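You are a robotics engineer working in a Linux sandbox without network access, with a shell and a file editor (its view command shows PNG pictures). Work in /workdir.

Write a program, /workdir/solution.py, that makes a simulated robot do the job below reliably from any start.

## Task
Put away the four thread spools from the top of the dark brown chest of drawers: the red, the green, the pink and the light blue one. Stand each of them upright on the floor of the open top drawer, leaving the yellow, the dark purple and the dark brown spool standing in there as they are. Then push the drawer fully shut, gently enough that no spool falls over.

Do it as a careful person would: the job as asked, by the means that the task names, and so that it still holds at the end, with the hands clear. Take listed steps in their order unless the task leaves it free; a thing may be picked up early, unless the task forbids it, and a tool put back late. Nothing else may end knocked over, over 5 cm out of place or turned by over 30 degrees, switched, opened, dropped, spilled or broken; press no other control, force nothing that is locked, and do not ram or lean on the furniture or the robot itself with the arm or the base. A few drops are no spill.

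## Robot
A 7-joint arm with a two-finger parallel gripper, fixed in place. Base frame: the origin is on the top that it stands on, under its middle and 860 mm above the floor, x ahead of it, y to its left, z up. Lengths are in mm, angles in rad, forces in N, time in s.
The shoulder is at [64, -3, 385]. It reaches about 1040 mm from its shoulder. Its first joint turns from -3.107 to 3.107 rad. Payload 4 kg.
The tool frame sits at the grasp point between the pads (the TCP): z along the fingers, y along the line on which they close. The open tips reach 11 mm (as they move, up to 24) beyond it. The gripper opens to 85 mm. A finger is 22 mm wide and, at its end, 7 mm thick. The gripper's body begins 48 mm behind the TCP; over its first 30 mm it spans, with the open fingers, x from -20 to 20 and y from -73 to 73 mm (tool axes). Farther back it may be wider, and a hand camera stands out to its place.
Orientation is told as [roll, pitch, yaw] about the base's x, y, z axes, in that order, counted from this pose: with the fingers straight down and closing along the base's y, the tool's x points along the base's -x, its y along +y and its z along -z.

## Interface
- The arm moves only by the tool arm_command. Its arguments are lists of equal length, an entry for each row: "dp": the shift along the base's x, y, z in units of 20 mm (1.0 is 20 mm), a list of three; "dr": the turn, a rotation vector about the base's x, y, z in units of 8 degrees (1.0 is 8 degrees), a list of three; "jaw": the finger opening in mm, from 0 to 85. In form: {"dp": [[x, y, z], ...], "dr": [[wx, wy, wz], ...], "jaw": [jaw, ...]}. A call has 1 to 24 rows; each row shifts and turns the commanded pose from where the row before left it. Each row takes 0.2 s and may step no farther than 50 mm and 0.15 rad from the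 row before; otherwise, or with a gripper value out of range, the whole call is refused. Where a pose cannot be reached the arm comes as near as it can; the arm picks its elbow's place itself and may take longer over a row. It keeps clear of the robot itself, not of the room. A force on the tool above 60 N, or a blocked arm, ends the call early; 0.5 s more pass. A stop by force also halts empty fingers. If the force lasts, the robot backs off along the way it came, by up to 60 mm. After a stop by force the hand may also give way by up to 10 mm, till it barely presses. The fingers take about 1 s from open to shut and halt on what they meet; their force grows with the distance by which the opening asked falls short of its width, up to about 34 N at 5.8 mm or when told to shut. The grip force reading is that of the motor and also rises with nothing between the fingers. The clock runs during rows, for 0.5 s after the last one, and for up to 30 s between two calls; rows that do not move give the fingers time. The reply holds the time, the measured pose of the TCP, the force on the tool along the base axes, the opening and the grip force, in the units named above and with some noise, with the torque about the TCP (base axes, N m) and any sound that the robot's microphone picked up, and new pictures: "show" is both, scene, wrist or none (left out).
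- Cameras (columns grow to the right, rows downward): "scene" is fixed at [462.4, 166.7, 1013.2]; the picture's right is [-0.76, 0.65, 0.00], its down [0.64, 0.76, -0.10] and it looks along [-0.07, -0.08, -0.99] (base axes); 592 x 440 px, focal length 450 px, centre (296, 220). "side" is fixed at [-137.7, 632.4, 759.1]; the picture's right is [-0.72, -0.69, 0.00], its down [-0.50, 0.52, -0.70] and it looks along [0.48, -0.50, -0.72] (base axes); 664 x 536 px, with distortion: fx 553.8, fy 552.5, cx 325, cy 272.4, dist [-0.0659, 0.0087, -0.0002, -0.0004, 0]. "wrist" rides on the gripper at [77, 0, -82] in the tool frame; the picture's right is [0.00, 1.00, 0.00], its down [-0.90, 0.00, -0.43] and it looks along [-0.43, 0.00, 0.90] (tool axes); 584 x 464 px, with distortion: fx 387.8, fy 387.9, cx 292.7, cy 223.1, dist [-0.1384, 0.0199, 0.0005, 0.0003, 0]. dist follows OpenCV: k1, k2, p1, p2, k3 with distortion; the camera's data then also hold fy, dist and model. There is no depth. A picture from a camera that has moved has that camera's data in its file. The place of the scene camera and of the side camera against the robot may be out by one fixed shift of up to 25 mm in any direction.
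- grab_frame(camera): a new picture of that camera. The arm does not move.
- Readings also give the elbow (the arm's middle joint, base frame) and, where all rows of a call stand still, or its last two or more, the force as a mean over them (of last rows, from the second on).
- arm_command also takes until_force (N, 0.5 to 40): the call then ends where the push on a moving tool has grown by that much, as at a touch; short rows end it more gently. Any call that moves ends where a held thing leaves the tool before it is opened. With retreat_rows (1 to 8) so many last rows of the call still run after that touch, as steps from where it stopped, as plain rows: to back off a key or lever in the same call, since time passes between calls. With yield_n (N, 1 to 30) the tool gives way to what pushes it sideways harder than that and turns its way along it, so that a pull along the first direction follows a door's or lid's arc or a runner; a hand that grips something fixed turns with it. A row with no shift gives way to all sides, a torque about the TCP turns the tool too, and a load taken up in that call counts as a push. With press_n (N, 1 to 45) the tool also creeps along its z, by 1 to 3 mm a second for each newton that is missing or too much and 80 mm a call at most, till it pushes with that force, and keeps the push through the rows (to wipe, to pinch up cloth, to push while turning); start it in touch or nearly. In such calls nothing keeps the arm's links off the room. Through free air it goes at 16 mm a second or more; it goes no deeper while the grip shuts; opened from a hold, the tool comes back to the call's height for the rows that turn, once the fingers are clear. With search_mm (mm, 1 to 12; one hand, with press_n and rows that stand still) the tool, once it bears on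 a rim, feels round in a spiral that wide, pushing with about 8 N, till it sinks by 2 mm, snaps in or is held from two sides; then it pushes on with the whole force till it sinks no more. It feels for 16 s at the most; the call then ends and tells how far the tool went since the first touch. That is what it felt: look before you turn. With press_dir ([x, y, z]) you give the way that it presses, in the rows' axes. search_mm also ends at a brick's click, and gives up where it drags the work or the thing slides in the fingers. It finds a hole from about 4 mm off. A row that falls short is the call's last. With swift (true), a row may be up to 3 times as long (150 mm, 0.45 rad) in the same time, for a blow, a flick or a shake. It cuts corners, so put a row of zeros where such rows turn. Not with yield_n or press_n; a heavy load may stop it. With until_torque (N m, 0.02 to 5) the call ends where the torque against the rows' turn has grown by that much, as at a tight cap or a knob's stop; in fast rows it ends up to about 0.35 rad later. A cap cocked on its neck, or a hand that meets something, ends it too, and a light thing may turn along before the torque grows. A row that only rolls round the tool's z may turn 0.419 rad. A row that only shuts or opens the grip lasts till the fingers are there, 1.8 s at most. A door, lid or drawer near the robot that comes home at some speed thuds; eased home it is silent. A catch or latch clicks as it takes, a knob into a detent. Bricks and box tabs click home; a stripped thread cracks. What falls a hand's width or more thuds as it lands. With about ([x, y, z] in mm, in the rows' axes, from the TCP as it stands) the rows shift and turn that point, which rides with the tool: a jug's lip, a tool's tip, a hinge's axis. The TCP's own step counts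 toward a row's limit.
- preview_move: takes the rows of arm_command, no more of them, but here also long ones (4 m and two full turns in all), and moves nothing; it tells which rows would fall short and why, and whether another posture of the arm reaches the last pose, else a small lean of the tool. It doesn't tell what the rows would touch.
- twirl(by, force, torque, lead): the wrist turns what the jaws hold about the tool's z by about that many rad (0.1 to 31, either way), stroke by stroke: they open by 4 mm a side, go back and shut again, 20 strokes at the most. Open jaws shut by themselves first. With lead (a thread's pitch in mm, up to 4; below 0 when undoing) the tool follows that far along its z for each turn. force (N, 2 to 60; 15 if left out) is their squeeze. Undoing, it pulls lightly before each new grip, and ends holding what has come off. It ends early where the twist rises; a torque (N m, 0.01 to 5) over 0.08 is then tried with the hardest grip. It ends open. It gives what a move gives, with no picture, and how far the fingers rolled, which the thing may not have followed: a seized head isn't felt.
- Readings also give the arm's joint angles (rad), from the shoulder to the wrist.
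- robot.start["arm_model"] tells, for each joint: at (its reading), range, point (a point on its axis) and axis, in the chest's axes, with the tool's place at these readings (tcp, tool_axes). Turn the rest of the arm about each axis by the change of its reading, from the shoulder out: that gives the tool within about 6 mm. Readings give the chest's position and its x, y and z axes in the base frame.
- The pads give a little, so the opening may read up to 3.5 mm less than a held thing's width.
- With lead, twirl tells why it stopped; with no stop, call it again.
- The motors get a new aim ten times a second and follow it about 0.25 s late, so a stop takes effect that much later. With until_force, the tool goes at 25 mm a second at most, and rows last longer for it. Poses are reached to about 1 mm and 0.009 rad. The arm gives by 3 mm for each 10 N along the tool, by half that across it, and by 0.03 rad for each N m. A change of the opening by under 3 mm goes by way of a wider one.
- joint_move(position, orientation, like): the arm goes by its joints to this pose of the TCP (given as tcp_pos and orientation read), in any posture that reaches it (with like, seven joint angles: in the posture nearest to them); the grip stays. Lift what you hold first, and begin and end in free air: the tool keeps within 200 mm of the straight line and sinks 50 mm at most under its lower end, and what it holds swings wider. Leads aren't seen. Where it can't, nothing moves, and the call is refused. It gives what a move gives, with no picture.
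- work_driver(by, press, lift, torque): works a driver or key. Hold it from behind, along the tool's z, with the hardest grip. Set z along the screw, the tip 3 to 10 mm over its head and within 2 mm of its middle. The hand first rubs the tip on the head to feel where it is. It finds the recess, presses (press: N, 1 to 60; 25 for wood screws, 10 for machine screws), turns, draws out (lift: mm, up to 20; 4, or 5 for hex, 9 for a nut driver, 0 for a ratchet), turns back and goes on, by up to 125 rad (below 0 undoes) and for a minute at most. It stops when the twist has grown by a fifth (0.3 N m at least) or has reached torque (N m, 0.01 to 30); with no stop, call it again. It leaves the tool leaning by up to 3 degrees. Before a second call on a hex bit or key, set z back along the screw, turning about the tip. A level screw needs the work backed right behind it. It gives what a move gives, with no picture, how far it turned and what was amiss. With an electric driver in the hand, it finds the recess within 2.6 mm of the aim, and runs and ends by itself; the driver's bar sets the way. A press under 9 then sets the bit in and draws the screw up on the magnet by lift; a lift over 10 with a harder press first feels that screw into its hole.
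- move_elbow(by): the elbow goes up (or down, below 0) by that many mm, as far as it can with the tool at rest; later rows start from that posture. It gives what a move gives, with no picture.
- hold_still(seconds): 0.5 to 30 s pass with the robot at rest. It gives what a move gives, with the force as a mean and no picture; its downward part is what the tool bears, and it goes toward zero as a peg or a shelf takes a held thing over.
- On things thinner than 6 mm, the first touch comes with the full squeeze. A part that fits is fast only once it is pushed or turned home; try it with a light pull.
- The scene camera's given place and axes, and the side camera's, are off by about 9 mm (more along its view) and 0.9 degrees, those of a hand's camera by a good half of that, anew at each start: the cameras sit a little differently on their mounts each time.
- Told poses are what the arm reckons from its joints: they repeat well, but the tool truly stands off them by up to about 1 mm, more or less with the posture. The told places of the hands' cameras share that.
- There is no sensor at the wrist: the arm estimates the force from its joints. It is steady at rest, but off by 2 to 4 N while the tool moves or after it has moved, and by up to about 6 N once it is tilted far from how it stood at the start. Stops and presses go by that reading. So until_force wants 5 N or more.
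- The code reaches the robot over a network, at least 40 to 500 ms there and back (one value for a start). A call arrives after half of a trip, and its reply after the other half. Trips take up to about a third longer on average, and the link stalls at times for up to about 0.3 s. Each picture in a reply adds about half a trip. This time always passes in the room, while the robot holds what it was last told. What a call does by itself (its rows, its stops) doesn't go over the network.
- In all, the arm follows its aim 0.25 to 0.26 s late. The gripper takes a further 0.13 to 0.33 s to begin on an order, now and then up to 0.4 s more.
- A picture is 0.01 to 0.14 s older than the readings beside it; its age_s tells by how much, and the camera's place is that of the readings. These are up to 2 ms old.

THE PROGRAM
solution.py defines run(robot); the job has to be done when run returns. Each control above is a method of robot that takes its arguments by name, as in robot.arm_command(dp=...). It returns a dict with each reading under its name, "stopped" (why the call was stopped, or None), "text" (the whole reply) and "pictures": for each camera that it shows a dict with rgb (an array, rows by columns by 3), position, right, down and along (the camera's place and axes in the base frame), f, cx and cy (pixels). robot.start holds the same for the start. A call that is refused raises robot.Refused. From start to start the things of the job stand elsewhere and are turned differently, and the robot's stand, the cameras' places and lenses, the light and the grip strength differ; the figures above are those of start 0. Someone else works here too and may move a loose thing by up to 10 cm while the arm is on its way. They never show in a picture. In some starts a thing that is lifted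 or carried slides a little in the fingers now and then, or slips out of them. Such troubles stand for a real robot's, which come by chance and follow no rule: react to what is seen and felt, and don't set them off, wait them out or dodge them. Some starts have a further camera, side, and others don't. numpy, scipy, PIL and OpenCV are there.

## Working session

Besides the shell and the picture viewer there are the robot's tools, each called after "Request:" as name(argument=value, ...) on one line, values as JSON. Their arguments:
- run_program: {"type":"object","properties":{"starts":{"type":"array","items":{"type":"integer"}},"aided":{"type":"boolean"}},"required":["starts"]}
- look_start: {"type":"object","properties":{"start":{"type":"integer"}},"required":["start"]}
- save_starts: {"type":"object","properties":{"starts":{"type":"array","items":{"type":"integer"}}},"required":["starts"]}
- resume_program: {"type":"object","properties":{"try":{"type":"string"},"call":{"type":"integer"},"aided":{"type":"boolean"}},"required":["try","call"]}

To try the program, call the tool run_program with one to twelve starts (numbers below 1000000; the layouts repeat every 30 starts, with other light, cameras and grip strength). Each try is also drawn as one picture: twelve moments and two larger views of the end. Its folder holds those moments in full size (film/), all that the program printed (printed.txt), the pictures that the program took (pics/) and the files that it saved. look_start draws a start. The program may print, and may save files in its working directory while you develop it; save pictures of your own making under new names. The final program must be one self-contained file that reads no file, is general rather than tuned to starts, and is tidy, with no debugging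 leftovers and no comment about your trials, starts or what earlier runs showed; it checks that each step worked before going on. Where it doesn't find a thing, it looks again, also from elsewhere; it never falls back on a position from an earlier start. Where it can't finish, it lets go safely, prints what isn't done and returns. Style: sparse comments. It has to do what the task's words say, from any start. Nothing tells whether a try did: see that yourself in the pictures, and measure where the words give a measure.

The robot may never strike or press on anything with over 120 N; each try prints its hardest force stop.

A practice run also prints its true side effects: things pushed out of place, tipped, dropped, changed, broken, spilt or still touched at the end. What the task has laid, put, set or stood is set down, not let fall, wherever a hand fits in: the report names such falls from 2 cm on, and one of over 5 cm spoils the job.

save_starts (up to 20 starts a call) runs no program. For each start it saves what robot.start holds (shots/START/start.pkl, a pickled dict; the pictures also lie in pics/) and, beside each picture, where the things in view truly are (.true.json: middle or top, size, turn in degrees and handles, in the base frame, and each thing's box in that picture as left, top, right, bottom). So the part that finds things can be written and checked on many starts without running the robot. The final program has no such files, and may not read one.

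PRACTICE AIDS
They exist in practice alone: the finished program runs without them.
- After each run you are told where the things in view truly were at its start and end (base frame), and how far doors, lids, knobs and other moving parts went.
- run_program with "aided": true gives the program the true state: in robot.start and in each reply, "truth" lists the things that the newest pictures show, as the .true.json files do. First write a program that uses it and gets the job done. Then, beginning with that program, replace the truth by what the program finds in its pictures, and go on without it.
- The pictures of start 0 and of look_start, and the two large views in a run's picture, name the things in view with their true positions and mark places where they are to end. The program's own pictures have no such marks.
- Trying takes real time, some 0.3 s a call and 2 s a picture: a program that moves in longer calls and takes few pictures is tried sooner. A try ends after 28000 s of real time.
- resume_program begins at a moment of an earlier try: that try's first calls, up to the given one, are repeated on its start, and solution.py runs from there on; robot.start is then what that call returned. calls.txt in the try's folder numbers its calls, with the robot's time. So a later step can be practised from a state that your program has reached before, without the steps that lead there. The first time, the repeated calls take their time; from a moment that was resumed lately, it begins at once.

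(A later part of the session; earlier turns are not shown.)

```bash
cd /workdir && sed -n 420,880p solution.py
```

```text
        model, self.trail = robot.start["arm_model"], np.array([robot.start["tcp_pos"]])
        turn, shift = np.array(robot.start["chest axes"]).T, np.array(robot.start["chest position"])
        self.zero, self.limits = np.array(model["at"]), np.array(model["range"])
        self.pivots = np.array(model["point"]) @ turn.T + shift
        self.hinges = np.array(model["axis"]) @ turn.T
        self.hinges /= np.linalg.norm(self.hinges, axis=1, keepdims=True)
        self.tool = (turn @ model["tcp"] + shift,
                     Rotation.from_matrix(turn @ np.array(model["tool_axes"]).T).as_matrix())

    @property
    def joints(self):
        return np.array(self.reading["joint angles"])

    @property
    def width(self):
        return self.reading["grip_width"]

    @property
    def axes(self):
        return Rotation.from_euler("xyz", self.reading["orientation"]).as_matrix() @ LEVEL

    @property
    def pose(self):
        axes = self.axes
        heading = np.arctan2(axes[0, 1], -axes[1, 1])
        return np.r_[self.reading["tcp_pos"], heading, np.arctan2(-axes[2, 0], -axes[2, 2])]

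    def forward(self, joints):
        turns = Rotation.from_rotvec(self.hinges * (joints - self.zero)[:, None]).as_matrix()
        turn, shift, pivots, hinges = np.eye(3), np.zeros(3), [], []
        for pivot, hinge, step in zip(self.pivots, self.hinges, turns):
            pivots.append(turn @ pivot + shift)
            hinges.append(turn @ hinge)
            turn = turn @ step
            shift = pivots[-1] - turn @ pivot
        return turn @ self.tool[0] + shift, turn @ self.tool[1], np.array(pivots), np.array(hinges)

    def solve(self, joints, pose, rounds, elbow_up=False):
        """Joints for a pose by least motion, as the arm takes them, and what is left over."""
        goal = tool_axes(pose)
        for _ in range(rounds):
            tcp, axes, pivots, hinges = self.forward(joints)
            error = np.r_[pose[:3] - tcp, 300 * Rotation.from_matrix(goal @ axes.T).as_rotvec()]
            if np.linalg.norm(error) < 1.5:
                break
            jacobian = np.vstack([np.cross(hinges, tcp - pivots).T, 300 * hinges.T])
            jacobian[:, 2] *= not elbow_up
            step = jacobian.T @ np.linalg.solve(jacobian @ jacobian.T + 25 * np.eye(6), error)
            joints = joints + step * min(1, 0.4 / np.abs(step).max())
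        return joints, np.linalg.norm(error), pivots

    def bearing(self, poses):
        return np.arctan2(poses[..., 1] - self.pivots[0, 1], poses[..., 0] - self.pivots[0, 0])

    def posture(self, pose):
        bearing = self.bearing(pose)
        guess = np.array([bearing, 0.6, 0, 1.5, 0, 1.0, wrap(pose[3] - bearing)])
        return self.solve(guess, pose, 60, elbow_up=True)[0]

    def within_reach(self, poses):
        wrist = poses[..., :3] - 310 * tool_axes(poses)[..., 2]
        far = np.linalg.norm(wrist - self.pivots[1], axis=-1)
        return (far > 262) & (far < 722) & (np.hypot(*(wrist - self.pivots[1]).T[:2]).T > 200)

    def track(self, joints, path, room):
        """The joints at the end of a path, or None if the arm cannot follow it freely."""
        links = []
        for pose in densify(path, 30.0):
            joints, error, pivots = self.solve(joints, pose, 5)
            spare = np.minimum(joints - self.limits[:, 0], self.limits[:, 1] - joints)
            if error > 1.5 or spare.min() < 0.06:
                return None
            links.append(np.vstack([pivots[2], np.linspace(pivots[3], pivots[5], 6)]))
        return joints if room.distance(np.array(links)).min() > 56 else None

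    def rows(self, path, speed):
        """Command rows along a path of poses, easing in and out of each leg."""
        poses = []
        for a, b in zip(path, path[1:]):
            length = max(stride(a, b), 1.6 * speed * np.linalg.norm(b[3:] - a[3:]))
            if length > 0.3:
                count = int(np.ceil(length / (0.2 * speed))) + 2 * (length > 0.1 * speed)
                pace = np.minimum(np.minimum(np.arange(count), np.arange(count)[::-1]) + 1, 3)
                poses += [a + (b - a) * part for part in np.cumsum(pace) / pace.sum()]
        poses = np.array(poses or [path[-1]])
        axes = np.concatenate([self.axes[None], tool_axes(poses)])
        shifts = np.diff(np.vstack([self.pose[:3], poses[:, :3]]), axis=0) / 20
        turns = Rotation.from_matrix(axes[1:] @ np.swapaxes(axes[:-1], 1, 2)).as_rotvec()
        return shifts, turns / np.radians(8)

    def follow(self, path, speed=150.0, **options):
        """Go along a path that begins at the present pose; tells whether it got to the end."""
        shifts, turns = self.rows(np.array(path), speed)
        self.trail = self.pose[:3] + 20 * np.cumsum(shifts, axis=0)
        for part in np.array_split(np.arange(len(shifts)), -(-len(shifts) // 24)):
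            self.reading = self.robot.arm_command(dp=shifts[part].tolist(), dr=turns[part].tolist(),
                                                  jaw=[self.jaw] * len(part), **options)
            if self.reading["stopped"]:
                return False
        return np.linalg.norm(self.pose[:3] - path[-1][:3]) < 6

    def rows_back(self, count):
        """The present pose, put where the tool was that many rows earlier in its last move."""
        row = np.linalg.norm(self.trail - self.pose[:3], axis=1).argmin()
        return np.r_[self.trail[max(row - count, 0)], self.pose[3:]]

    def move(self, goal, speed=150.0, **options):
        start, goal = self.pose, np.array(goal, float)
        goal[3] = start[3] + wrap(goal[3] - start[3])
        return self.follow([start, goal], speed, **options)

    def shift(self, by, speed=150.0, **options):
        return self.move(self.pose + np.r_[by, 0, 0], speed, **options)

    def set_jaw(self, jaw):
        self.jaw = float(jaw)
        self.reading = self.robot.arm_command(dp=[[0, 0, 0]], dr=[[0, 0, 0]], jaw=[self.jaw])

    def wait(self, seconds):
        self.reading = self.robot.hold_still(seconds=seconds)

    def swing_to(self, pose):
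        """Go by the joints to the elbow-up posture of a pose in free air."""
        angles = Rotation.from_matrix(tool_axes(pose) @ LEVEL).as_euler("xyz")
        try:
            self.reading = self.robot.joint_move(position=pose[:3].tolist(), orientation=angles.tolist(),
                                                 like=self.posture(pose).tolist())
        except self.robot.Refused:
            self.move(pose)


def top_face(view, centre):
    """The middle of the bore, if a standing spool's top lies about there; else None."""
    spokes, radii = ring(32), np.arange(0, 8, 0.2)
    for _ in range(3):
        profile = view.sample(view.light, centre + spokes[:, None] * radii[:, None])
        rise = np.exp(profile[:, 4:]) - np.exp(profile[:, :-4])
        weight = np.maximum(rise - 0.5 * rise.max(1, keepdims=True), 0) + 1e-9
        edge = weight @ radii[2:-2] / weight.sum(1)
        design, trust = spokes + UP, np.ones(len(spokes))
        for _ in range(4):
            fit = np.linalg.lstsq(design * trust[:, None], edge * trust, rcond=None)[0]
            trust = 1 / np.hypot(1, (design @ fit - edge) / 0.3)
        centre = centre + fit * [1, 1, 0]
    disc = centre + spokes[:, None] * np.array([1.5, 6.5, 9, 11.5, 17.5])[:, None]
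    colours = view.sample(view.log, disc)
    light = colours.mean(2)
    face = np.median(colours[:, 1:4], (0, 1))
    good = (2.9 < fit[2] < 4.9 and np.mean(trust > 0.5) > 0.6
            and view.sees(disc[:, :4]).mean() > 0.9
            and face.mean() - np.median(light[:, 0]) > 0.22
            and np.mean(np.abs(light[:, 1:4] - face.mean()) < 0.25) > 0.88
            and -0.1 < face[0] - face[2] < 0.35
            and np.mean(np.linalg.norm(colours[:, 4] - colours[:, 3], axis=1) > 0.07) > 0.6)
    return centre if good else None


def thread_patches(view, centres, axes, margin=0.0):
    """For spools in these poses: points on the thread, and how many pixels show each."""
    centres, axes = centres[:, None, None], axes[:, None, None]
    axes = axes * np.where(((view.eye - centres) * axes).sum(-1, keepdims=True) < 0, -1, 1)
    across = unit(np.cross(axes, view.eye - centres))
    turn = np.linspace(-1.5, 1.5, 15)[:, None, None]
    along = np.linspace(margin - THREAD_END, THREAD_END, 14)[:, None]
    corners = centres + along * axes + THREAD_RADIUS * (np.cos(turn) * np.cross(across, axes)
                                                        + np.sin(turn) * across)
    points, pixels = (corners[:, 1:, 1:] + corners[:, :-1, :-1]) / 2, view.project(corners)
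    a, b = pixels[:, 1:, 1:] - pixels[:, :-1, :-1], pixels[:, 1:, :-1] - pixels[:, :-1, 1:]
    area = np.maximum(a[..., 0] * b[..., 1] - a[..., 1] * b[..., 0], 0) / 2
    way, off_flange = view.eye - points, points - centres - THREAD_END * axes
    reach = -(off_flange * axes).sum(-1) / np.maximum((way * axes).sum(-1), 1e-3)
    passing = np.linalg.norm(off_flange + way * reach[..., None], axis=-1)
    area = area * soft(passing - RADIUS - margin, -1, 1)
    return points.reshape(len(points), -1, 3), area.reshape(len(points), -1)


def colour_name(chroma):
    hue = np.arctan2(chroma[1], chroma[0])
    return min(HUES, key=lambda name: abs(wrap(hue - HUES[name])))


def thread_colour(view, room, spool):
    """The colour of the thread where a spool is thought to be, or None; and the pixels looked at."""
    points, area = (a[0] for a in thread_patches(view, spool.centre[None], spool.axis[None], 2.5))
    area = area * room.in_sight(view, points)
    if area.sum() < 30:
        return None, 0
    name = colour_name(area @ view.sample(view.chroma, points))
    share = area @ view.sample(view.thread(name), points) / area.sum()
    wood = name == "dark brown" and not spool.inside
    return (name if share > 0.35 and not wood else None), area.sum()


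def top_faces(view, chest):
    """The middles of the tops of upright spools in a picture, on the chest and in its drawer."""
    pattern = soft(np.hypot(*np.mgrid[-9:10, -9:10]), BORE - 1, BORE + 1)
    found = []
    for ground, span in ((0.0, (-DEPTH - 20, 70)), (FLOOR, (-130, 330))):
        us, vs = np.arange(-540, 540), np.arange(*span)
        plane = chest.world(lattice(us, vs, [ground + HEIGHT])).reshape(len(us), len(vs), 3)
        match = cv2.matchTemplate(view.sample(view.light, plane), pattern, cv2.TM_CCOEFF_NORMED)
        peaks = plane[9:-9, 9:-9][(match > 0.62) & (match == cv2.dilate(match, np.ones((15, 15))))]
        found += [top_face(view, peak) for peak in peaks[view.sees(peaks)]]
    return [centre for centre in found if centre is not None]


def standing_spools(view, room):
    found = []
    for top in top_faces(view, room.chest):
        spool = Spool(top - UP * HEIGHT / 2)
        if room.bears(spool) and room.in_sight(view, top):
            spool.colour, pixels = thread_colour(view, room, spool)
            spool.evidence = pixels if spool.colour else 0
            if spool.colour or pixels < 200:
                found.append(spool)
    return found


def fit_thread(view, patch, free, centre, lying):
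    """The spool near a place whose thread best covers a patch, and their overlap (up to 1)."""
    steps = lattice(range(-2, 3), range(-2, 3), range(-2, 3) if lying else [0])
    best = np.r_[centre[:2], 0]
    for shift, turn in ((5, 0.63), (3.5, 0.2), (2, 0.1), (0.8, 0.04), (0.3, 0.015)):
        trials = best + steps * [shift, shift, turn]
        centres = np.c_[trials[:, :2], np.full(len(trials), centre[2])]
        axes = level(trials[:, 2]) if lying else np.tile(UP, (len(trials), 1))
        points, area = thread_patches(view, centres, axes)
        both, model = ((area * view.sample(image, points)).sum(1) for image in (patch, free))
        overlap = both / (model + patch.sum() - both)
        i = overlap.argmax()
        best = trials[i]
    return Spool(centres[i], axes[i]), overlap[i]


def other_spools(view, room, standing):
    """The spools that show no top: they lie on their side or stand under the robot's plate."""
    free, found = view.without(standing, 1.5), []
    for name in HUES:
        mask = view.thread(name) * free
        _, labels, stats, middles = cv2.connectedComponentsWithStats((mask > 0.5).astype(np.uint8))
        for i in np.flatnonzero(stats[1:, cv2.CC_STAT_AREA] > 100) + 1:
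            ray, pixels = view.rays(middles[i])[0], stats[i, cv2.CC_STAT_AREA]
            for ground in (FLOOR,) if name == "dark brown" else (0.0, FLOOR):
                depth = (ground + RADIUS - view.eye[2]) / min(ray[2], -1e-3)
                centre = view.eye + ray * depth
                if not (depth > 0 and 300 < pixels * (depth / view.lens[0, 0]) ** 2 < 1600
                        and room.bears(Spool(centre)) and room.in_sight(view, centre)
                        and colour_name(view.chroma[labels == i].mean(0)) == name):
                    continue
                patch = mask * cv2.dilate((labels == i).astype(np.uint8), np.ones((5, 5)))
                higher = view.eye + ray * (ground + HEIGHT / 2 - view.eye[2]) / ray[2]
                fits = [fit_thread(view, patch, free, *guess) for guess in ((centre, True), (higher, False))]
                (_, worse), (spool, overlap) = sorted(fits, key=lambda fit: fit[1])
                if (overlap > max(0.7, worse + 0.05) and view.sees(spool.rims()).mean() > 0.85
                        and (not spool.upright or stand_distance(spool.centre[None] + 60 * UP)[0] < 30)):
                    found.append(Spool(spool.centre, spool.axis, name, pixels))
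    return found


def visible_spools(view, room):
    standing = standing_spools(view, room)
    return standing + other_spools(view, room, standing)


def calibrate(views, chest):
    """The hand camera's shift and turn on its mount, from spools seen from several sides."""
    tops, sightings = [], []
    for index, view in enumerate(views):
        for top in top_faces(view, chest):
            near = [i for i, other in enumerate(tops) if np.linalg.norm(other - top) < 30]
            if not near:
                tops.append(top)
            sightings.append((index, near[0] if near else len(tops) - 1,
                              view.rays(view.project(top))[0] @ view.axes))
    if len(sightings) <= len(tops):
        return np.zeros(6)
    which, seen, rays = (np.array(column) for column in zip(*sightings))
    eyes, axes = (np.array(column) for column in zip(*(view.told for view in views)))
    tops, count = np.array(tops), 6 + 3 * len(views)
    spread = np.r_[[4.0] * 3, [0.008] * 3, [0.0025] * (count - 6)]

    def misfit(x):
        mount, wobble = np.split(x[:count] * spread, [6])
        turned = axes @ Rotation.from_rotvec(mount[3:] + wobble.reshape(-1, 3)).as_matrix()
        way = np.einsum("nij,nj->ni", turned[which], rays)
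        eye, top = (eyes + axes @ mount[:3])[which], tops[seen]
        hit = eye + way * ((top[:, 2] - eye[:, 2]) / way[:, 2])[:, None]
        miss = ((hit - top)[:, :2] - x[count:].reshape(-1, 2)[seen]).ravel() / 0.4
        return np.r_[np.sign(miss) * np.sqrt(4 * np.log1p(miss ** 2 / 4)), x[:count]]

    return least_squares(misfit, np.zeros(count + 2 * len(tops))).x[:6] * spread[:6]


def edge_offset(view, middle, normal, reach):
    """Where dark wood gives way to something lighter or of another hue, along a normal."""
    offsets = np.arange(-reach - 6, reach + 7.0)
    strip = np.linspace(-20, 20, 9)[:, None, None] * np.cross(UP, normal)
    points = middle + strip + offsets[:, None] * normal
    seen = view.sees(points).all(0)
    light, warmth = (np.median(view.sample(image, points), 0) for image in (view.light, view.warmth))
    kernel = np.r_[np.linspace(0.4, 1, 6), 0, -np.linspace(1, 0.4, 6)] / 4.2
    step = np.convolve(light, kernel, "valid") + np.abs(np.convolve(warmth, kernel, "valid"))
    inner = np.convolve(warmth, np.maximum(-kernel, 0), "valid")
    step *= (np.convolve(~seen, np.ones(13), "valid") == 0) & (inner > 0.15) & (inner < 0.62)
    return offsets[6:-6][step.argmax()] if step.max() > 0.3 else None


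def refine_chest(views, chest):
    """The chest's frame fitted to the front edge and the ends of its top."""
    edges = [((u, 0.0), (0, 1)) for u in range(-360, 400, 45)]
    edges += [((s * HALF_LENGTH, v), (s, 0)) for s in (-1, 1) for v in range(-390, -40, 45)]
    for reach in (75, 25, 8):
        points, normals, places = [], [], []
        for view in views:
            for place, normal in edges:
                place, normal = np.r_[place, 0.0], np.r_[normal, 0.0]
                if (chest.local(view.eye) - place) @ normal > 0:
                    place[2] = -SLAB
                offset = edge_offset(view, chest.world(place), chest.turn @ normal, reach)
                if offset is not None:
                    points.append(chest.world(place + offset * normal))
                    normals.append(normal)
                    places.append(place)
        if not points:
            return None

        def misfit(x):
            return ((Frame(*x).local(points) - places) * normals).sum(1)

        x = np.r_[chest.origin[:2], chest.yaw]
        for loss in ("soft_l1", "cauchy"):
            x = least_squares(misfit, x, loss=loss, f_scale=2, x_scale=[1, 1, 0.003]).x
        chest = Frame(*x)
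    support = np.abs(normals)[np.abs(misfit(x)) < 4].sum(0)
    return chest if support[0] >= 4 and support[1] >= 10 else None


def drawer_opening(views, chest):
    """How far the drawer stands out, from the top edge of its front; None if not seen."""
    found = []
    for view in views:
        for u in range(-360, 400, 45):
            middle = chest.world([u, 230 + FRONT_SHUT, FRONT_TOP])
            offset = edge_offset(view, middle, chest.turn[:, 1], 125)
            if offset is not None and chest.local(view.eye)[1] < 230 + offset:
                beyond = middle + np.outer(offset + np.arange(6, 30), chest.turn[:, 1])
                if np.median(view.sample(view.warmth, beyond)) > 0.6:
                    found.append(230 + offset)
    return float(np.median(found)) if len(found) >= 4 else None


def locate_kettle(views, chest):
    """The kettle's frame, x along its handle, from its black parts; None if there is none."""
    blacks = [soft(view.warmth, 0.24, 0.12) * soft(view.light, 4.6, 4.3) * view.free for view in views]

    def blackness(points, normals=None):
        total, weight = 0, 0
        for view, black in zip(views, blacks):
            seen = view.sample(view.free, points)
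            if normals is not None:
                seen = seen * (((view.eye - points) * normals).sum(-1) > 0)
            total = total + (view.sample(black, points) * (seen > 0)).sum(-1)
            weight = weight + seen.sum(-1)
        return total / (weight + 0.3 * points.shape[-2])

    spokes = ring(24)
    lid = np.vstack([spokes * 56, spokes[::2] * 30]) + UP * 214
    centres = chest.world(lattice(np.arange(-200, 420, 12), np.arange(-380, -50, 12), [0]))
    for step in (3, 1, 0):
        at = centres[:, None]
        score = (blackness(at + lid) - blackness(at + spokes * 72 + UP * 212)
                 + blackness(at + spokes * 85 + UP * 20, spokes) - blackness(at + spokes * 97, spokes))
        centre = centres[score.argmax()]
        centres = centre + step * lattice(range(-4, 5), range(-4, 5), [0])
    if score.max() < 0.6:
        return None
    parts = np.array([(100, 0, 196), (115, 0, 190), (124, 0, 165), (126, 0, 130), (127, 0, 95),
                      (112, 0, 62), (55, -95, 42), (60, -104, 42)])
    yaws = np.radians(np.arange(0, 360, 2))

    def turned(extra):
        return blackness(centre + parts @ np.swapaxes(spin(yaws + extra), 1, 2))

    score = turned(0) - (turned(0.2) + turned(-0.2)) / 2
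    return Frame(*centre[:2], yaws[np.convolve(np.tile(score, 3), np.ones(5), "same")[180:360].argmax()])


HOVER, OVERHEAD, GRIP_HEIGHT = 75.0, 105.0, 29.0
ROOMY, TIGHT, PUSH_JAW = 20.0, 8.0, 30.0
# A pose in the free air over the drawer, in the chest's frame.
HUB = (60, 110, 380, 0.3, 0.0)

# A spool that is let go on its rim rights itself from up to 32 degrees off upright.
STAND_UP = np.radians(75)

# The hand tilts by swing before it sets the spool down. With stands false, the grasp
# only serves to lay a fallen spool where it can be stood up.
Grasp = namedtuple("Grasp", "pose jaw swing stands")


def grasp_families(spool):
    """Sets of candidate grasps, each with their merits."""
    if spool.upright:
        turns = np.radians(lattice(range(0, 360, 15), range(-64, 41, 8)))
        poses = np.c_[np.tile(spool.centre + UP * (GRIP_HEIGHT - HEIGHT / 2), (len(turns), 1)), turns]
        lean = np.abs(turns[:, 1])
        return [(Grasp(poses, jaw, 0.0, True), merit - 12 * (lean > 0) - 14 * lean)
                for jaw, merit in ((50, 0), (38, -9))]
    families, azimuth = [], np.arctan2(spool.axis[1], spool.axis[0])
    # To stand a spool up, the hand leans towards its top.
    for sides, tilts, jaw, swing in (([0], np.r_[10:41:5], 42, -STAND_UP),
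                                     ([180], np.r_[-65:-29:5], 42, STAND_UP),
                                     ([0, 180], np.r_[-50:41:10], 40, 0.0),
                                     ([90, 270], np.r_[-50:41:5], 58, 0.0)):
        side, tilt, x = lattice(np.radians(sides), np.radians(tilts), [-7, -3, 3, 7]).T
        # The spool's middle in the tool frame when the fingers end just short of the ground.
        z = (finger_depth(26, tilt) + 2.5 - RADIUS - x * np.sin(tilt)) / np.cos(tilt)
        poses = np.c_[np.tile(spool.centre, (len(x), 1)), azimuth + side, tilt]
        poses[:, :3] -= np.einsum("nij,nj->ni", tool_axes(poses), np.c_[x, 0 * x, z])
        merit = -0.8 * z - (10 * np.abs(tilt + swing / 2) if swing else 6 * np.abs(tilt))
        families.append((Grasp(poses[z < 19], jaw, swing, bool(swing)), merit[z < 19]))
    return families


def landing_height(held, tilt):
    """How high the TCP is when the spool in a hand of that tilt meets the ground."""
    spool = held.carried_to(np.r_[0, 0, 0, 0, tilt])
    return spool.foot - spool.centre[2]


def approach(poses):
    return np.stack([backed_off(poses, distance) for distance in np.linspace(0, HOVER, 6)])


def descent(poses):
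    return np.stack([raised(poses, height) for height in np.linspace(0, OVERHEAD, 5)])


def ways_up(pose, height):
    """The pose at a height: straight above and, from deep in the drawer, back along the fingers."""
    rise = max(height - pose[2], 0)
    ways = [raised(pose, rise)]
    if pose[2] < WALL_TOP / 2 and rise > 0 and 0.2 < abs(pose[4]) < 1:
        ways.append(backed_off(pose, rise / np.cos(pose[4])))
    return ways


class Planner:
    """Finds grasps, free places and paths that the arm can follow."""

    def __init__(self, arm, room):
        self.arm, self.room = arm, room

    def paths(self, start, goal):
        chest, turn = self.room.chest, wrap(goal[3] - start[3])
        for end in (start[3] + turn, start[3] + turn - np.sign(turn) * 2 * np.pi):
            goal = np.r_[goal[:3], end, goal[4]]
            yield [start, goal]
            for height in {max(h, min(start[2], goal[2])) for h in (-115, 0, 60, 100, 180, 290, 350)}:
                for a, b in product(ways_up(start, height), ways_up(goal, height)):
                    yield [start, a, b, goal]
```

```bash
cd /workdir && sed -n 880,1356p solution.py
```

```text
                    yield [start, a, b, goal]
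                    ua, ub = np.clip(chest.local([a[:3], b[:3]])[:, 0], -100, 400)
                    for u, v in ((ua, 110), (ub, 110), (100, 110), (ub, -30)):
                        via = chest.world([u, v, max(a[2], b[2])])
                        first, second = np.r_[via, a[3:]], np.r_[via, b[3:]]
                        for between in ([first], [second], [first, second]):
                            yield [start, a, *between, b, goal]

    def cost(self, path, held):
        """A path's length, with tolls for carrying a spool high above the ground or over others."""
        cost = stride(path[:-1], path[1:]).sum() + 20 * len(path)
        if held is not None:
            poses = densify(path, 15.0)
            ground = FLOOR * (self.room.chest.local(poses[:, :3])[:, 1] > -RADIUS)
            cost += (poses[1:, 2] - ground[1:]) @ stride(poses[:-1], poses[1:]) / 80
            for spool in self.room.spools:
                cost += 8 * max(60 - np.linalg.norm(poses[:, :2] - spool.centre[:2], axis=1).min(), 0)
        return cost

    def clear_paths(self, start, goal, jaw, held=None):
        """The paths on which the hand touches nothing: roomy before tight, short before long."""
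        room = self.room
        ends = room.clearance(np.array([start, goal]), jaw, held).min()
        paths = sorted(map(np.array, self.paths(start, goal)), key=lambda path: self.cost(path, held))
        for wanted in (min(ROOMY, ends - 1), min(TIGHT, ends - 1)):
            paths, trying = [], paths
            for path in trying:
                poses = densify(path)
                if all(room.clearance(poses[::step], jaw, held).min() >= wanted for step in (5, 1)):
                    yield path
                else:
                    paths.append(path)

    def route(self, joints, start, goal, jaw, held=None, onward=()):
        """A clear path that the arm can follow, and the joints after it and after any onward poses."""
        arm = self.arm
        paths = (path for path in self.clear_paths(start, goal, jaw, held)
                 if arm.within_reach(np.vstack(np.array_split(densify(path), 8)[1:])).all())
        for path in islice(paths, 20):
            whole = np.vstack([path] + [path[-1] + pose - goal for pose in onward])
            end = arm.track(joints, whole, self.room)
            if end is not None:
                return path, end
        return None, None

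    def grasps(self, spool, stands):
        """Grasps of a spool with room for the hand, the best first."""
        arm, room, found = self.arm, self.room.without(spool), []
        for family, merit in grasp_families(spool):
            if family.stands != stands:
                continue
            way = approach(family.pose)
            gap = room.clearance(way, family.jaw, landing=True).min(0)
            merit = merit + np.minimum(gap, 26) - 1.5 * np.abs(wrap(way[0, :, 3] - arm.bearing(way[0])))
            for i in np.flatnonzero((gap > 2.5) & arm.within_reach(way).all(0)):
                pose = family.pose[i]
                tilt = pose[4] + family.swing
                if landing_height(spool.in_hand(pose), tilt) > finger_depth(26, tilt) + 2:
                    found.append((merit[i], family._replace(pose=pose)))
        return [grasp for _, grasp in sorted(found, key=lambda entry: -entry[0])]

    def free_places(self, home):
        """Places on the drawer's floor with their merits: far from the spools, and not behind one."""
        room, chest = self.room, self.room.chest
        if home is None:
            local = lattice(range(-200, 380, 15), np.arange(50, room.out - 90, 15), [FLOOR])
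            merit = -0.15 * np.abs(local[:, 1] - (room.out - 40) / 2) - 0.02 * np.abs(local[:, 0] - 80)
        else:
            shifts = lattice(range(-30, 31, 10), range(-30, 31, 10), [0])
            local = np.r_[chest.local(home)[:2], FLOOR] + shifts
            merit = -2 * np.linalg.norm(shifts, axis=1)
        places = chest.world(local)
        others = chest.local([spool.centre for spool in room.spools if spool.inside] + [(1e4, 0, 0)])
        beside, beyond, _ = components(local[:, None] - others)
        apart, lane = (np.hypot(beside, gap).min(1) for gap in (beyond, np.minimum(beyond, 0)))
        merit, chosen = merit + np.minimum(apart, 90) + np.minimum(lane, 60), []
        for i in np.argsort(-merit):
            if apart[i] > 42 and all(np.linalg.norm(places[i] - places[j]) > 28 for j in chosen):
                chosen.append(i)
        return places[chosen[:36]], merit[chosen[:36]]

    def settings(self, grasp, held, home):
        """Poses that set the held spool on the drawer's floor, the best first."""
        room, tilt = self.room, grasp.pose[4] + grasp.swing
        places, worth = self.free_places(home if grasp.stands else None)
        index, turns = lattice(range(len(places)), room.chest.yaw + np.radians(np.arange(0, 360, 30))).T
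        index = index.astype(int)
        poses = np.c_[places[index], turns, np.full(len(turns), tilt)]
        poses[:, :2] -= (tool_axes(poses) @ held.centre)[:, :2]
        poses[:, 2] += landing_height(held, tilt)
        way = np.vstack([descent(poses), approach(poses)[2::3]])
        gap = room.clearance(way, grasp.jaw, held, landing=True).min(0)
        merit = np.minimum(gap, 28) + 0.5 * worth[index] - 2 * np.abs(wrap(turns - grasp.pose[3]))
        order = np.argsort(-merit)
        return poses[order][((gap > TIGHT) & self.arm.within_reach(way).all(0))[order]]

    def plan_setting(self, joints, start, grasp, held, home):
        """A pose to set the held spool down in; one that is laid has to be fit to stand up next."""
        poses = self.settings(grasp, held, home)
        if not grasp.stands:
            choices = np.array([len(self.grasps(held.carried_to(pose), True)) for pose in poses[:120]])
            poses = poses[[i for i in np.argsort(-choices, kind="stable") if choices[i]]]
        for pose in poses[:14]:
            onward = [pose, backed_off(pose, HOVER)]
            path, _ = self.route(joints, start, raised(pose, OVERHEAD), grasp.jaw, held, onward)
            if path is not None and (grasp.stands or self.can_stand_up(held.carried_to(pose), home)):
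                return pose
        return None

    def first_feasible(self, joints, start, spool, grasps, home):
        """The first grasp that the arm can reach and from which it can go on to set the spool down."""
        later = Planner(self.arm, self.room.without(spool))
        for grasp in grasps:
            hover, held = backed_off(grasp.pose, HOVER), spool.in_hand(grasp.pose)
            swept = np.array([held.carried_to(pose).rims() for pose in approach(grasp.pose)])
            if stand_distance(swept).min() < 1:
                continue
            _, after = self.route(joints, start, hover, grasp.jaw, onward=[grasp.pose, hover])
            if after is not None and later.plan_setting(after, hover, grasp, held, home) is not None:
                return grasp
        return None

    def can_stand_up(self, spool, home):
        hub, grasps = self.room.chest.pose(*HUB), self.grasps(spool, True)[:5]
        return self.first_feasible(self.arm.posture(hub), hub, spool, grasps, home) is not None

    def plan_grasp(self, spool, home):
        grasps = self.grasps(spool, True)[:20] + self.grasps(spool, False)[:20]
        return self.first_feasible(self.arm.joints, self.arm.pose, spool, grasps, home)

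    def plan_push(self):
        """The poses before the drawer's front and at the end of a push, and how far out that leaves it.

        The hand has to lean to get under the top's edge. Where the arm is too short for that,
        an upright hand pushes the drawer half way first.
        """
        arm, room = self.arm, self.room
        for lean, height, left in ((0.5, -72, 0.0), (-0.65, -72, 0.0), (0.08, -45, room.out * 0.4)):
            touch = FRONT_SHUT + finger_depth(PUSH_JAW, np.pi / 2 - abs(lean))
            after = Room(room.chest, left, room.kettle)
            for u in (0, 70, -70, 140, 190):
                start, end, near = (room.chest.pose(u, touch + v, height, np.sign(lean) * np.pi / 2, lean)
                                    for v in (room.out + 35, left, left + 20))
                if after.clearance(near, PUSH_JAW) > 8 and \
                        self.route(arm.joints, arm.pose, start, PUSH_JAW, onward=[end])[0] is not None:
                    return start, end, left
        return None


# Poses to look from, in the chest's frame.
OVER_DRAWER = [(40, 150, 290, 0.3, -0.1), (270, 140, 290, -0.5, -0.2)]
OVER_TOP = [(370, -170, 310, 0.0, -0.3), (230, -190, 380, 0.1, -0.2), (120, -160, 330, 0.0, 0.0),
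            (200, -40, 330, 1.2, -0.1)]
NEAR_DRAWER = [(0, 130, 90, 0.0, 0.0), (150, 130, 90, 0.0, -0.2), (320, 130, 90, 0.0, -0.35),
               (280, 170, 90, 1.57, 0.25), (20, 190, 90, 1.57, 0.25), (-190, 240, 130, 1.0, 0.2)]
NEAR_TOP = [(10, -130, 230, 0.0, 0.0), (130, -30, 250, 1.57, 0.2), (410, -20, 250, 0.8, 0.0),
            (370, -320, 320, -0.5, -0.3), (90, -290, 300, -0.3, 0.0)]
COLOURS = TO_PUT_AWAY + TO_LEAVE
HOLD, EMPTY, ATTEMPTS = 18.0, 22.0, 12


class Job:
    def __init__(self, robot):
        self.robot, self.arm, self.room, self.planner = robot, Arm(robot), None, None
        self.mount, self.cast = np.zeros(6), np.zeros(3)
        self.held, self.homes, self.last_known = None, {}, {}
        self.attempts, self.awkward, self.fallen, self.vanished = Counter(), set(), set(), set()
        self.stowed, self.shut = set(), False

    # Moving

    def travel(self, goal, onward=()):
        arm = self.arm
        path, _ = self.planner.route(arm.joints, arm.pose, goal, arm.jaw, self.held, onward=onward)
        return path is not None and arm.follow(path, 80 if self.held else 170)

    def regroup(self):
        """Go to the free air over the drawer and take up an easy posture there."""
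        arm, hub = self.arm, self.room.chest.pose(*HUB)
        turned = np.r_[hub[:3], arm.pose[3] + wrap(arm.bearing(hub) - arm.bearing(arm.pose)), 0]
        if not self.travel(turned):
            for path in islice(self.planner.clear_paths(arm.pose, turned, arm.jaw), 1):
                arm.follow(path)
        if arm.pose[2] < 300:
            raise Trouble("the hand found no way up")
        arm.swing_to(hub)

    def from_any_posture(self, step):
        """The outcome of a step, tried once more from the easy posture if it fails."""
        outcome = step()
        if not outcome:
            self.regroup()
            outcome = step()
        return outcome

    # Looking

    def snap(self):
        arm = self.arm
        view = View(self.robot.grab_frame(camera="wrist")["pictures"]["wrist"])
        view.correct(self.mount)
        view.balance(self.cast)
        view.mask_fingers(arm.pose[:3], arm.axes, arm.width)
        if self.held:
            view.free = view.without([self.held.carried_to(arm.pose)], 7)
        return view

    def tour(self, lookouts):
        for lookout in lookouts:
            if self.from_any_posture(lambda: self.travel(self.room.chest.pose(*lookout))):
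                yield self.snap()

    def remember(self, spool):
        """Both ends look alike, but a spool topples away from where it stood or came down."""
        last = self.last_known.get(spool.colour, spool)
        topward = 40 * last.axis + last.axis[2] * (spool.centre - last.centre)
        if not spool.upright and topward @ spool.axis < 0:
            spool.axis = -spool.axis
        self.last_known[spool.colour] = Spool(spool.centre, spool.axis)

    def note(self, view):
        """Bring the room's spools up to date with a picture, and return those that it shows."""
        room, seen = self.room, []
        for new in visible_spools(view, room):
            spool = next((s for s in room.spools if np.linalg.norm(s.centre - new.centre) < 26), new)
            if spool is new:
                room.spools.append(new)
            if new.evidence > min(spool.evidence, 600) or new.upright != spool.upright:
                spool.colour, spool.evidence = new.colour, new.evidence
            spool.centre, spool.axis = new.centre, new.axis
            self.remember(spool)
            seen.append(spool)
        view.free = view.without(seen, 2)
        for spool in [s for s in room.spools if s not in seen]:
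            colour, pixels = thread_colour(view, room, spool)
            if colour is None and pixels > 400:
                self.vanished.add(spool)
        self.vanished -= set(seen)
        return seen

    def search(self, lookouts):
        """Look from one place after another until all the spools have been seen."""
        room, seen = self.room, set()
        self.arm.jaw = 85.0
        for view in self.tour(lookouts):
            seen = (seen | set(self.note(view))) - self.vanished
            if {spool.colour for spool in seen} >= set(COLOURS):
                seen = {spool for spool in seen if spool.colour}
                break
        room.spools, self.vanished = [spool for spool in room.spools if spool in seen], set()
        self.stowed = {spool.colour for spool in room.spools if spool.stowed}

    def measure_room(self, views, chest):
        floor = chest.world(lattice(range(-150, 330, 15), range(60, 200, 15), [FLOOR]))
        greys = np.vstack([view.sample(view.log, floor)[view.sees(floor)] for view in views[:2]])
        self.cast = np.median(greys - greys.mean(1, keepdims=True), 0) - [0.02, 0.01, -0.03]
        for view in views:
            view.balance(self.cast)
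        self.mount = calibrate(views, chest)
        for view in views:
            view.correct(self.mount)
        chest = refine_chest(views, chest)
        out = chest and drawer_opening(views, chest)
        return out and Room(chest, out, locate_kettle(views, chest))

    def enter(self, room):
        self.room, self.planner = room, Planner(self.arm, room)

    def get_bearings(self):
        """Find the chest, its drawer and the kettle, then the spools."""
        arm, room, views = self.arm, None, []
        arm.set_jaw(85)
        arm.shift(UP * (HUB[2] - arm.pose[2]))
        overviews = [View(self.robot.start["pictures"]["scene"])]
        for aside in (0, 40, -40):
            chest, match = locate_chest(overviews)
            if match > 0.2:
                self.enter(Room(chest, 300.0))
                self.regroup()
                self.mount, self.cast = np.zeros(6), np.zeros(3)
                views = list(self.tour(np.add(OVER_DRAWER + OVER_TOP, [aside, aside, 0, 0, 0])))
                room = views and self.measure_room(views, chest)
                if room and room.kettle:
                    break
            overviews = views + [View(self.robot.grab_frame(camera=name)["pictures"][name])
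                                 for name in self.robot.start["pictures"] if name != "wrist"]
        if not room:
            raise Trouble("the chest and its open drawer were not found")
        self.enter(room)
        for view in views:
            self.note(view)
        if Counter(spool.colour for spool in room.spools) != Counter(COLOURS):
            self.search(NEAR_TOP + OVER_TOP + OVER_DRAWER + NEAR_DRAWER)
        self.homes = {s.colour: s.centre for s in room.spools if s.inside and s.colour in TO_LEAVE}

    def look_again(self, inside):
        self.search(OVER_DRAWER + OVER_TOP + (NEAR_DRAWER + NEAR_TOP if inside else NEAR_TOP + NEAR_DRAWER))

    # Handling

    def pick_up(self, spool, grasp):
        """Whether the spool is in the hand; it is measured anew from close by."""
        arm, room, planned = self.arm, self.room, Spool(spool.centre, spool.axis)
        arm.jaw = float(grasp.jaw)
        if not self.travel(backed_off(grasp.pose, HOVER), [grasp.pose]):
            return False
        if spool not in self.note(self.snap()):
            self.look_again(spool.inside)
            return False
        turn = np.cross(planned.axis, spool.axis)[2]
        if np.linalg.norm(spool.centre - planned.centre) > 8 or planned.axis @ spool.axis < 0.97:
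            return False
        tcp = spool.centre + spin(turn) @ (grasp.pose[:3] - planned.centre)
        pose = np.r_[tcp, grasp.pose[3:] + [turn, 0]]
        way = approach(pose)
        if room.without(spool).clearance(way, grasp.jaw, landing=True).min() < 1:
            return False
        between = (arm.move(way[-1]) and arm.move(backed_off(pose, 45), 80)
                   and arm.move(pose, 40, until_force=9))
        colour = between and thread_colour(self.snap(), room, spool)[0]
        if colour:
            spool.colour = colour
            arm.set_jaw(HOLD)
            if EMPTY < arm.width < grasp.jaw - 5:
                self.held = spool.in_hand(arm.pose)
                room.spools.remove(spool)
            else:
                arm.set_jaw(grasp.jaw)
        arm.move(way[-1], 60)
        return self.held is not None

    def carry(self, grasp):
        """Bring the held spool over a place that is seen to be free; the pose to land in, or None."""
        arm, room = self.arm, self.room
        for _ in range(3):
            if arm.width < EMPTY:
                break
            pose = self.planner.plan_setting(arm.joints, arm.pose, grasp, self.held,
                                             self.homes.get(self.held.colour))
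            if pose is None:
                break
            if self.travel(raised(pose, OVERHEAD), [pose, backed_off(pose, HOVER)]):
                self.note(self.snap())
                if room.clearance(descent(pose), grasp.jaw, self.held, landing=True).min() > 4:
                    return pose
        return None

    def set_down(self, pose, jaw):
        """Lower the spool until it bears on the ground, and let go; whether it was seen there then."""
        arm = self.arm
        if arm.move(raised(pose, 40), 80) and arm.width > EMPTY:
            arm.move(raised(pose, -9), 20, until_force=6)
        if arm.pose[2] > pose[2] + 12 and arm.width > EMPTY:
            arm.move(raised(pose, -9), 20, until_force=10)
        if arm.width < EMPTY:
            return False
        spool, self.held = self.held.carried_to(arm.pose), None
        if spool.upright:
            spool.axis = UP
        self.room.spools.append(spool)
        self.last_known[spool.colour] = Spool(spool.centre, spool.axis)
        self.fallen.discard(spool.colour)
        arm.set_jaw(jaw)
        arm.move(backed_off(arm.pose, HOVER), 70)
        return spool in self.note(self.snap())

    def recover(self):
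        """Let a lost spool come to rest, draw back, and look where everything is."""
        arm = self.arm
        if self.held and arm.width < EMPTY:
            print("The %s spool slipped out of the fingers." % self.held.colour)
            self.last_known[self.held.colour] = self.held.carried_to(arm.rows_back(3))
            self.fallen.add(self.held.colour)
            self.held = None
            arm.set_jaw(50)
            arm.wait(3)
            self.note(self.snap())
            clear = backed_off(arm.pose, HOVER)
            if self.room.clearance(clear, arm.jaw) > 5:
                arm.move(clear, 80)
        self.look_again(arm.pose[2] < 0)

    def put_away(self, spool):
        self.attempts[spool.colour] += 1
        home = self.homes.get(spool.colour)
        grasp = self.from_any_posture(lambda: self.planner.plan_grasp(spool, home))
        if grasp is None:
            self.attempts[spool.colour] += 3
            self.awkward.add(spool.colour)
            self.fallen.discard(spool.colour)
            self.look_again(spool.inside)
        elif self.pick_up(spool, grasp):
            taken_from = self.arm.pose
            pose = self.carry(grasp)
            if pose is None and self.arm.width > EMPTY:
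                pose = backed_off(taken_from, -HOVER)
                self.travel(raised(pose, HOVER))
            if self.arm.width < EMPTY or not self.set_down(pose, grasp.jaw):
                self.recover()

    def chores(self):
        """The spools still to be set down: fallen ones first, then from the front of the top."""
        spools = [s for s in self.room.spools if self.attempts[s.colour] < ATTEMPTS
                  and (s.colour in self.fallen or not s.stowed)]
        return sorted(spools, key=lambda s: (s.colour is None or s.colour in self.awkward, s.upright,
                                             -self.room.chest.local(s.centre)[1]))

    def fill_drawer(self):
        """Put the spools away, until a last look round finds nothing more to do."""
        checked = False
        while self.chores() or not checked:
            checked = not self.chores()
            if checked:
                self.search(OVER_DRAWER + NEAR_DRAWER + OVER_TOP + NEAR_TOP)
            elif self.vanished:
                self.look_again(True)
            else:
                self.put_away(self.chores()[0])
        if any(spool.colour and not spool.stowed for spool in self.room.spools):
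            raise Trouble("a spool could not be stood in the drawer")

    def push_drawer(self):
        """One slow push on the drawer's front; whether the drawer came home."""
        arm, room, inward = self.arm, self.room, np.r_[-self.room.chest.turn[:, 1], 0, 0]
        arm.jaw = PUSH_JAW
        push = self.from_any_posture(self.planner.plan_push)
        if push is None:
            raise Trouble("the hand found no way to the drawer's front")
        start, end, left = push
        if not self.travel(start, [end]):
            return False
        arm.move(end - 14 * inward, 100, until_force=30)
        shut = clicked = False
        for force in () if left else (10, 25, 35):
            arm.move(end + 14 * inward, 12, until_force=force)
            clicked |= "click" in arm.reading["text"]
            shut = (end - arm.pose)[:3] @ inward[:3] < (8 if clicked else 2)
            if shut:
                break
        room.out = left + (end - arm.pose)[:3] @ inward[:3]
        arm.move(arm.pose - 45 * inward, 50)
        return shut

    def shut_drawer(self):
        self.room.spools = []
        self.shut = any(self.push_drawer() for _ in range(4))
        self.arm.shift(UP * 160)
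        if not self.shut:
            raise Trouble("the drawer stopped about %.0f mm short of shut" % self.room.out)

    def let_go(self):
        """Set down whatever is in the hand, and draw back."""
        arm = self.arm
        if self.held and arm.width > EMPTY:
            arm.shift(UP * (FLOOR - arm.pose[2]), 25, until_force=6)
            arm.set_jaw(60)
            arm.move(backed_off(arm.pose, HOVER), 60, until_force=15)

    def report(self):
        missing = [colour for colour in COLOURS if colour not in self.stowed]
        if missing:
            print("Not done: the %s spool was not seen standing in the drawer." % ", the ".join(missing))
        else:
            print("All the spools stand in the drawer.")
        print("The drawer is shut." if self.shut else "Not done: the drawer is not shut.")


def run(robot):
    job = Job(robot)
    try:
        job.get_bearings()
        job.fill_drawer()
        job.shut_drawer()
    except (Trouble, robot.Refused) as trouble:
        print("Stopped: %s." % trouble)
        job.let_go()
    job.report()
```

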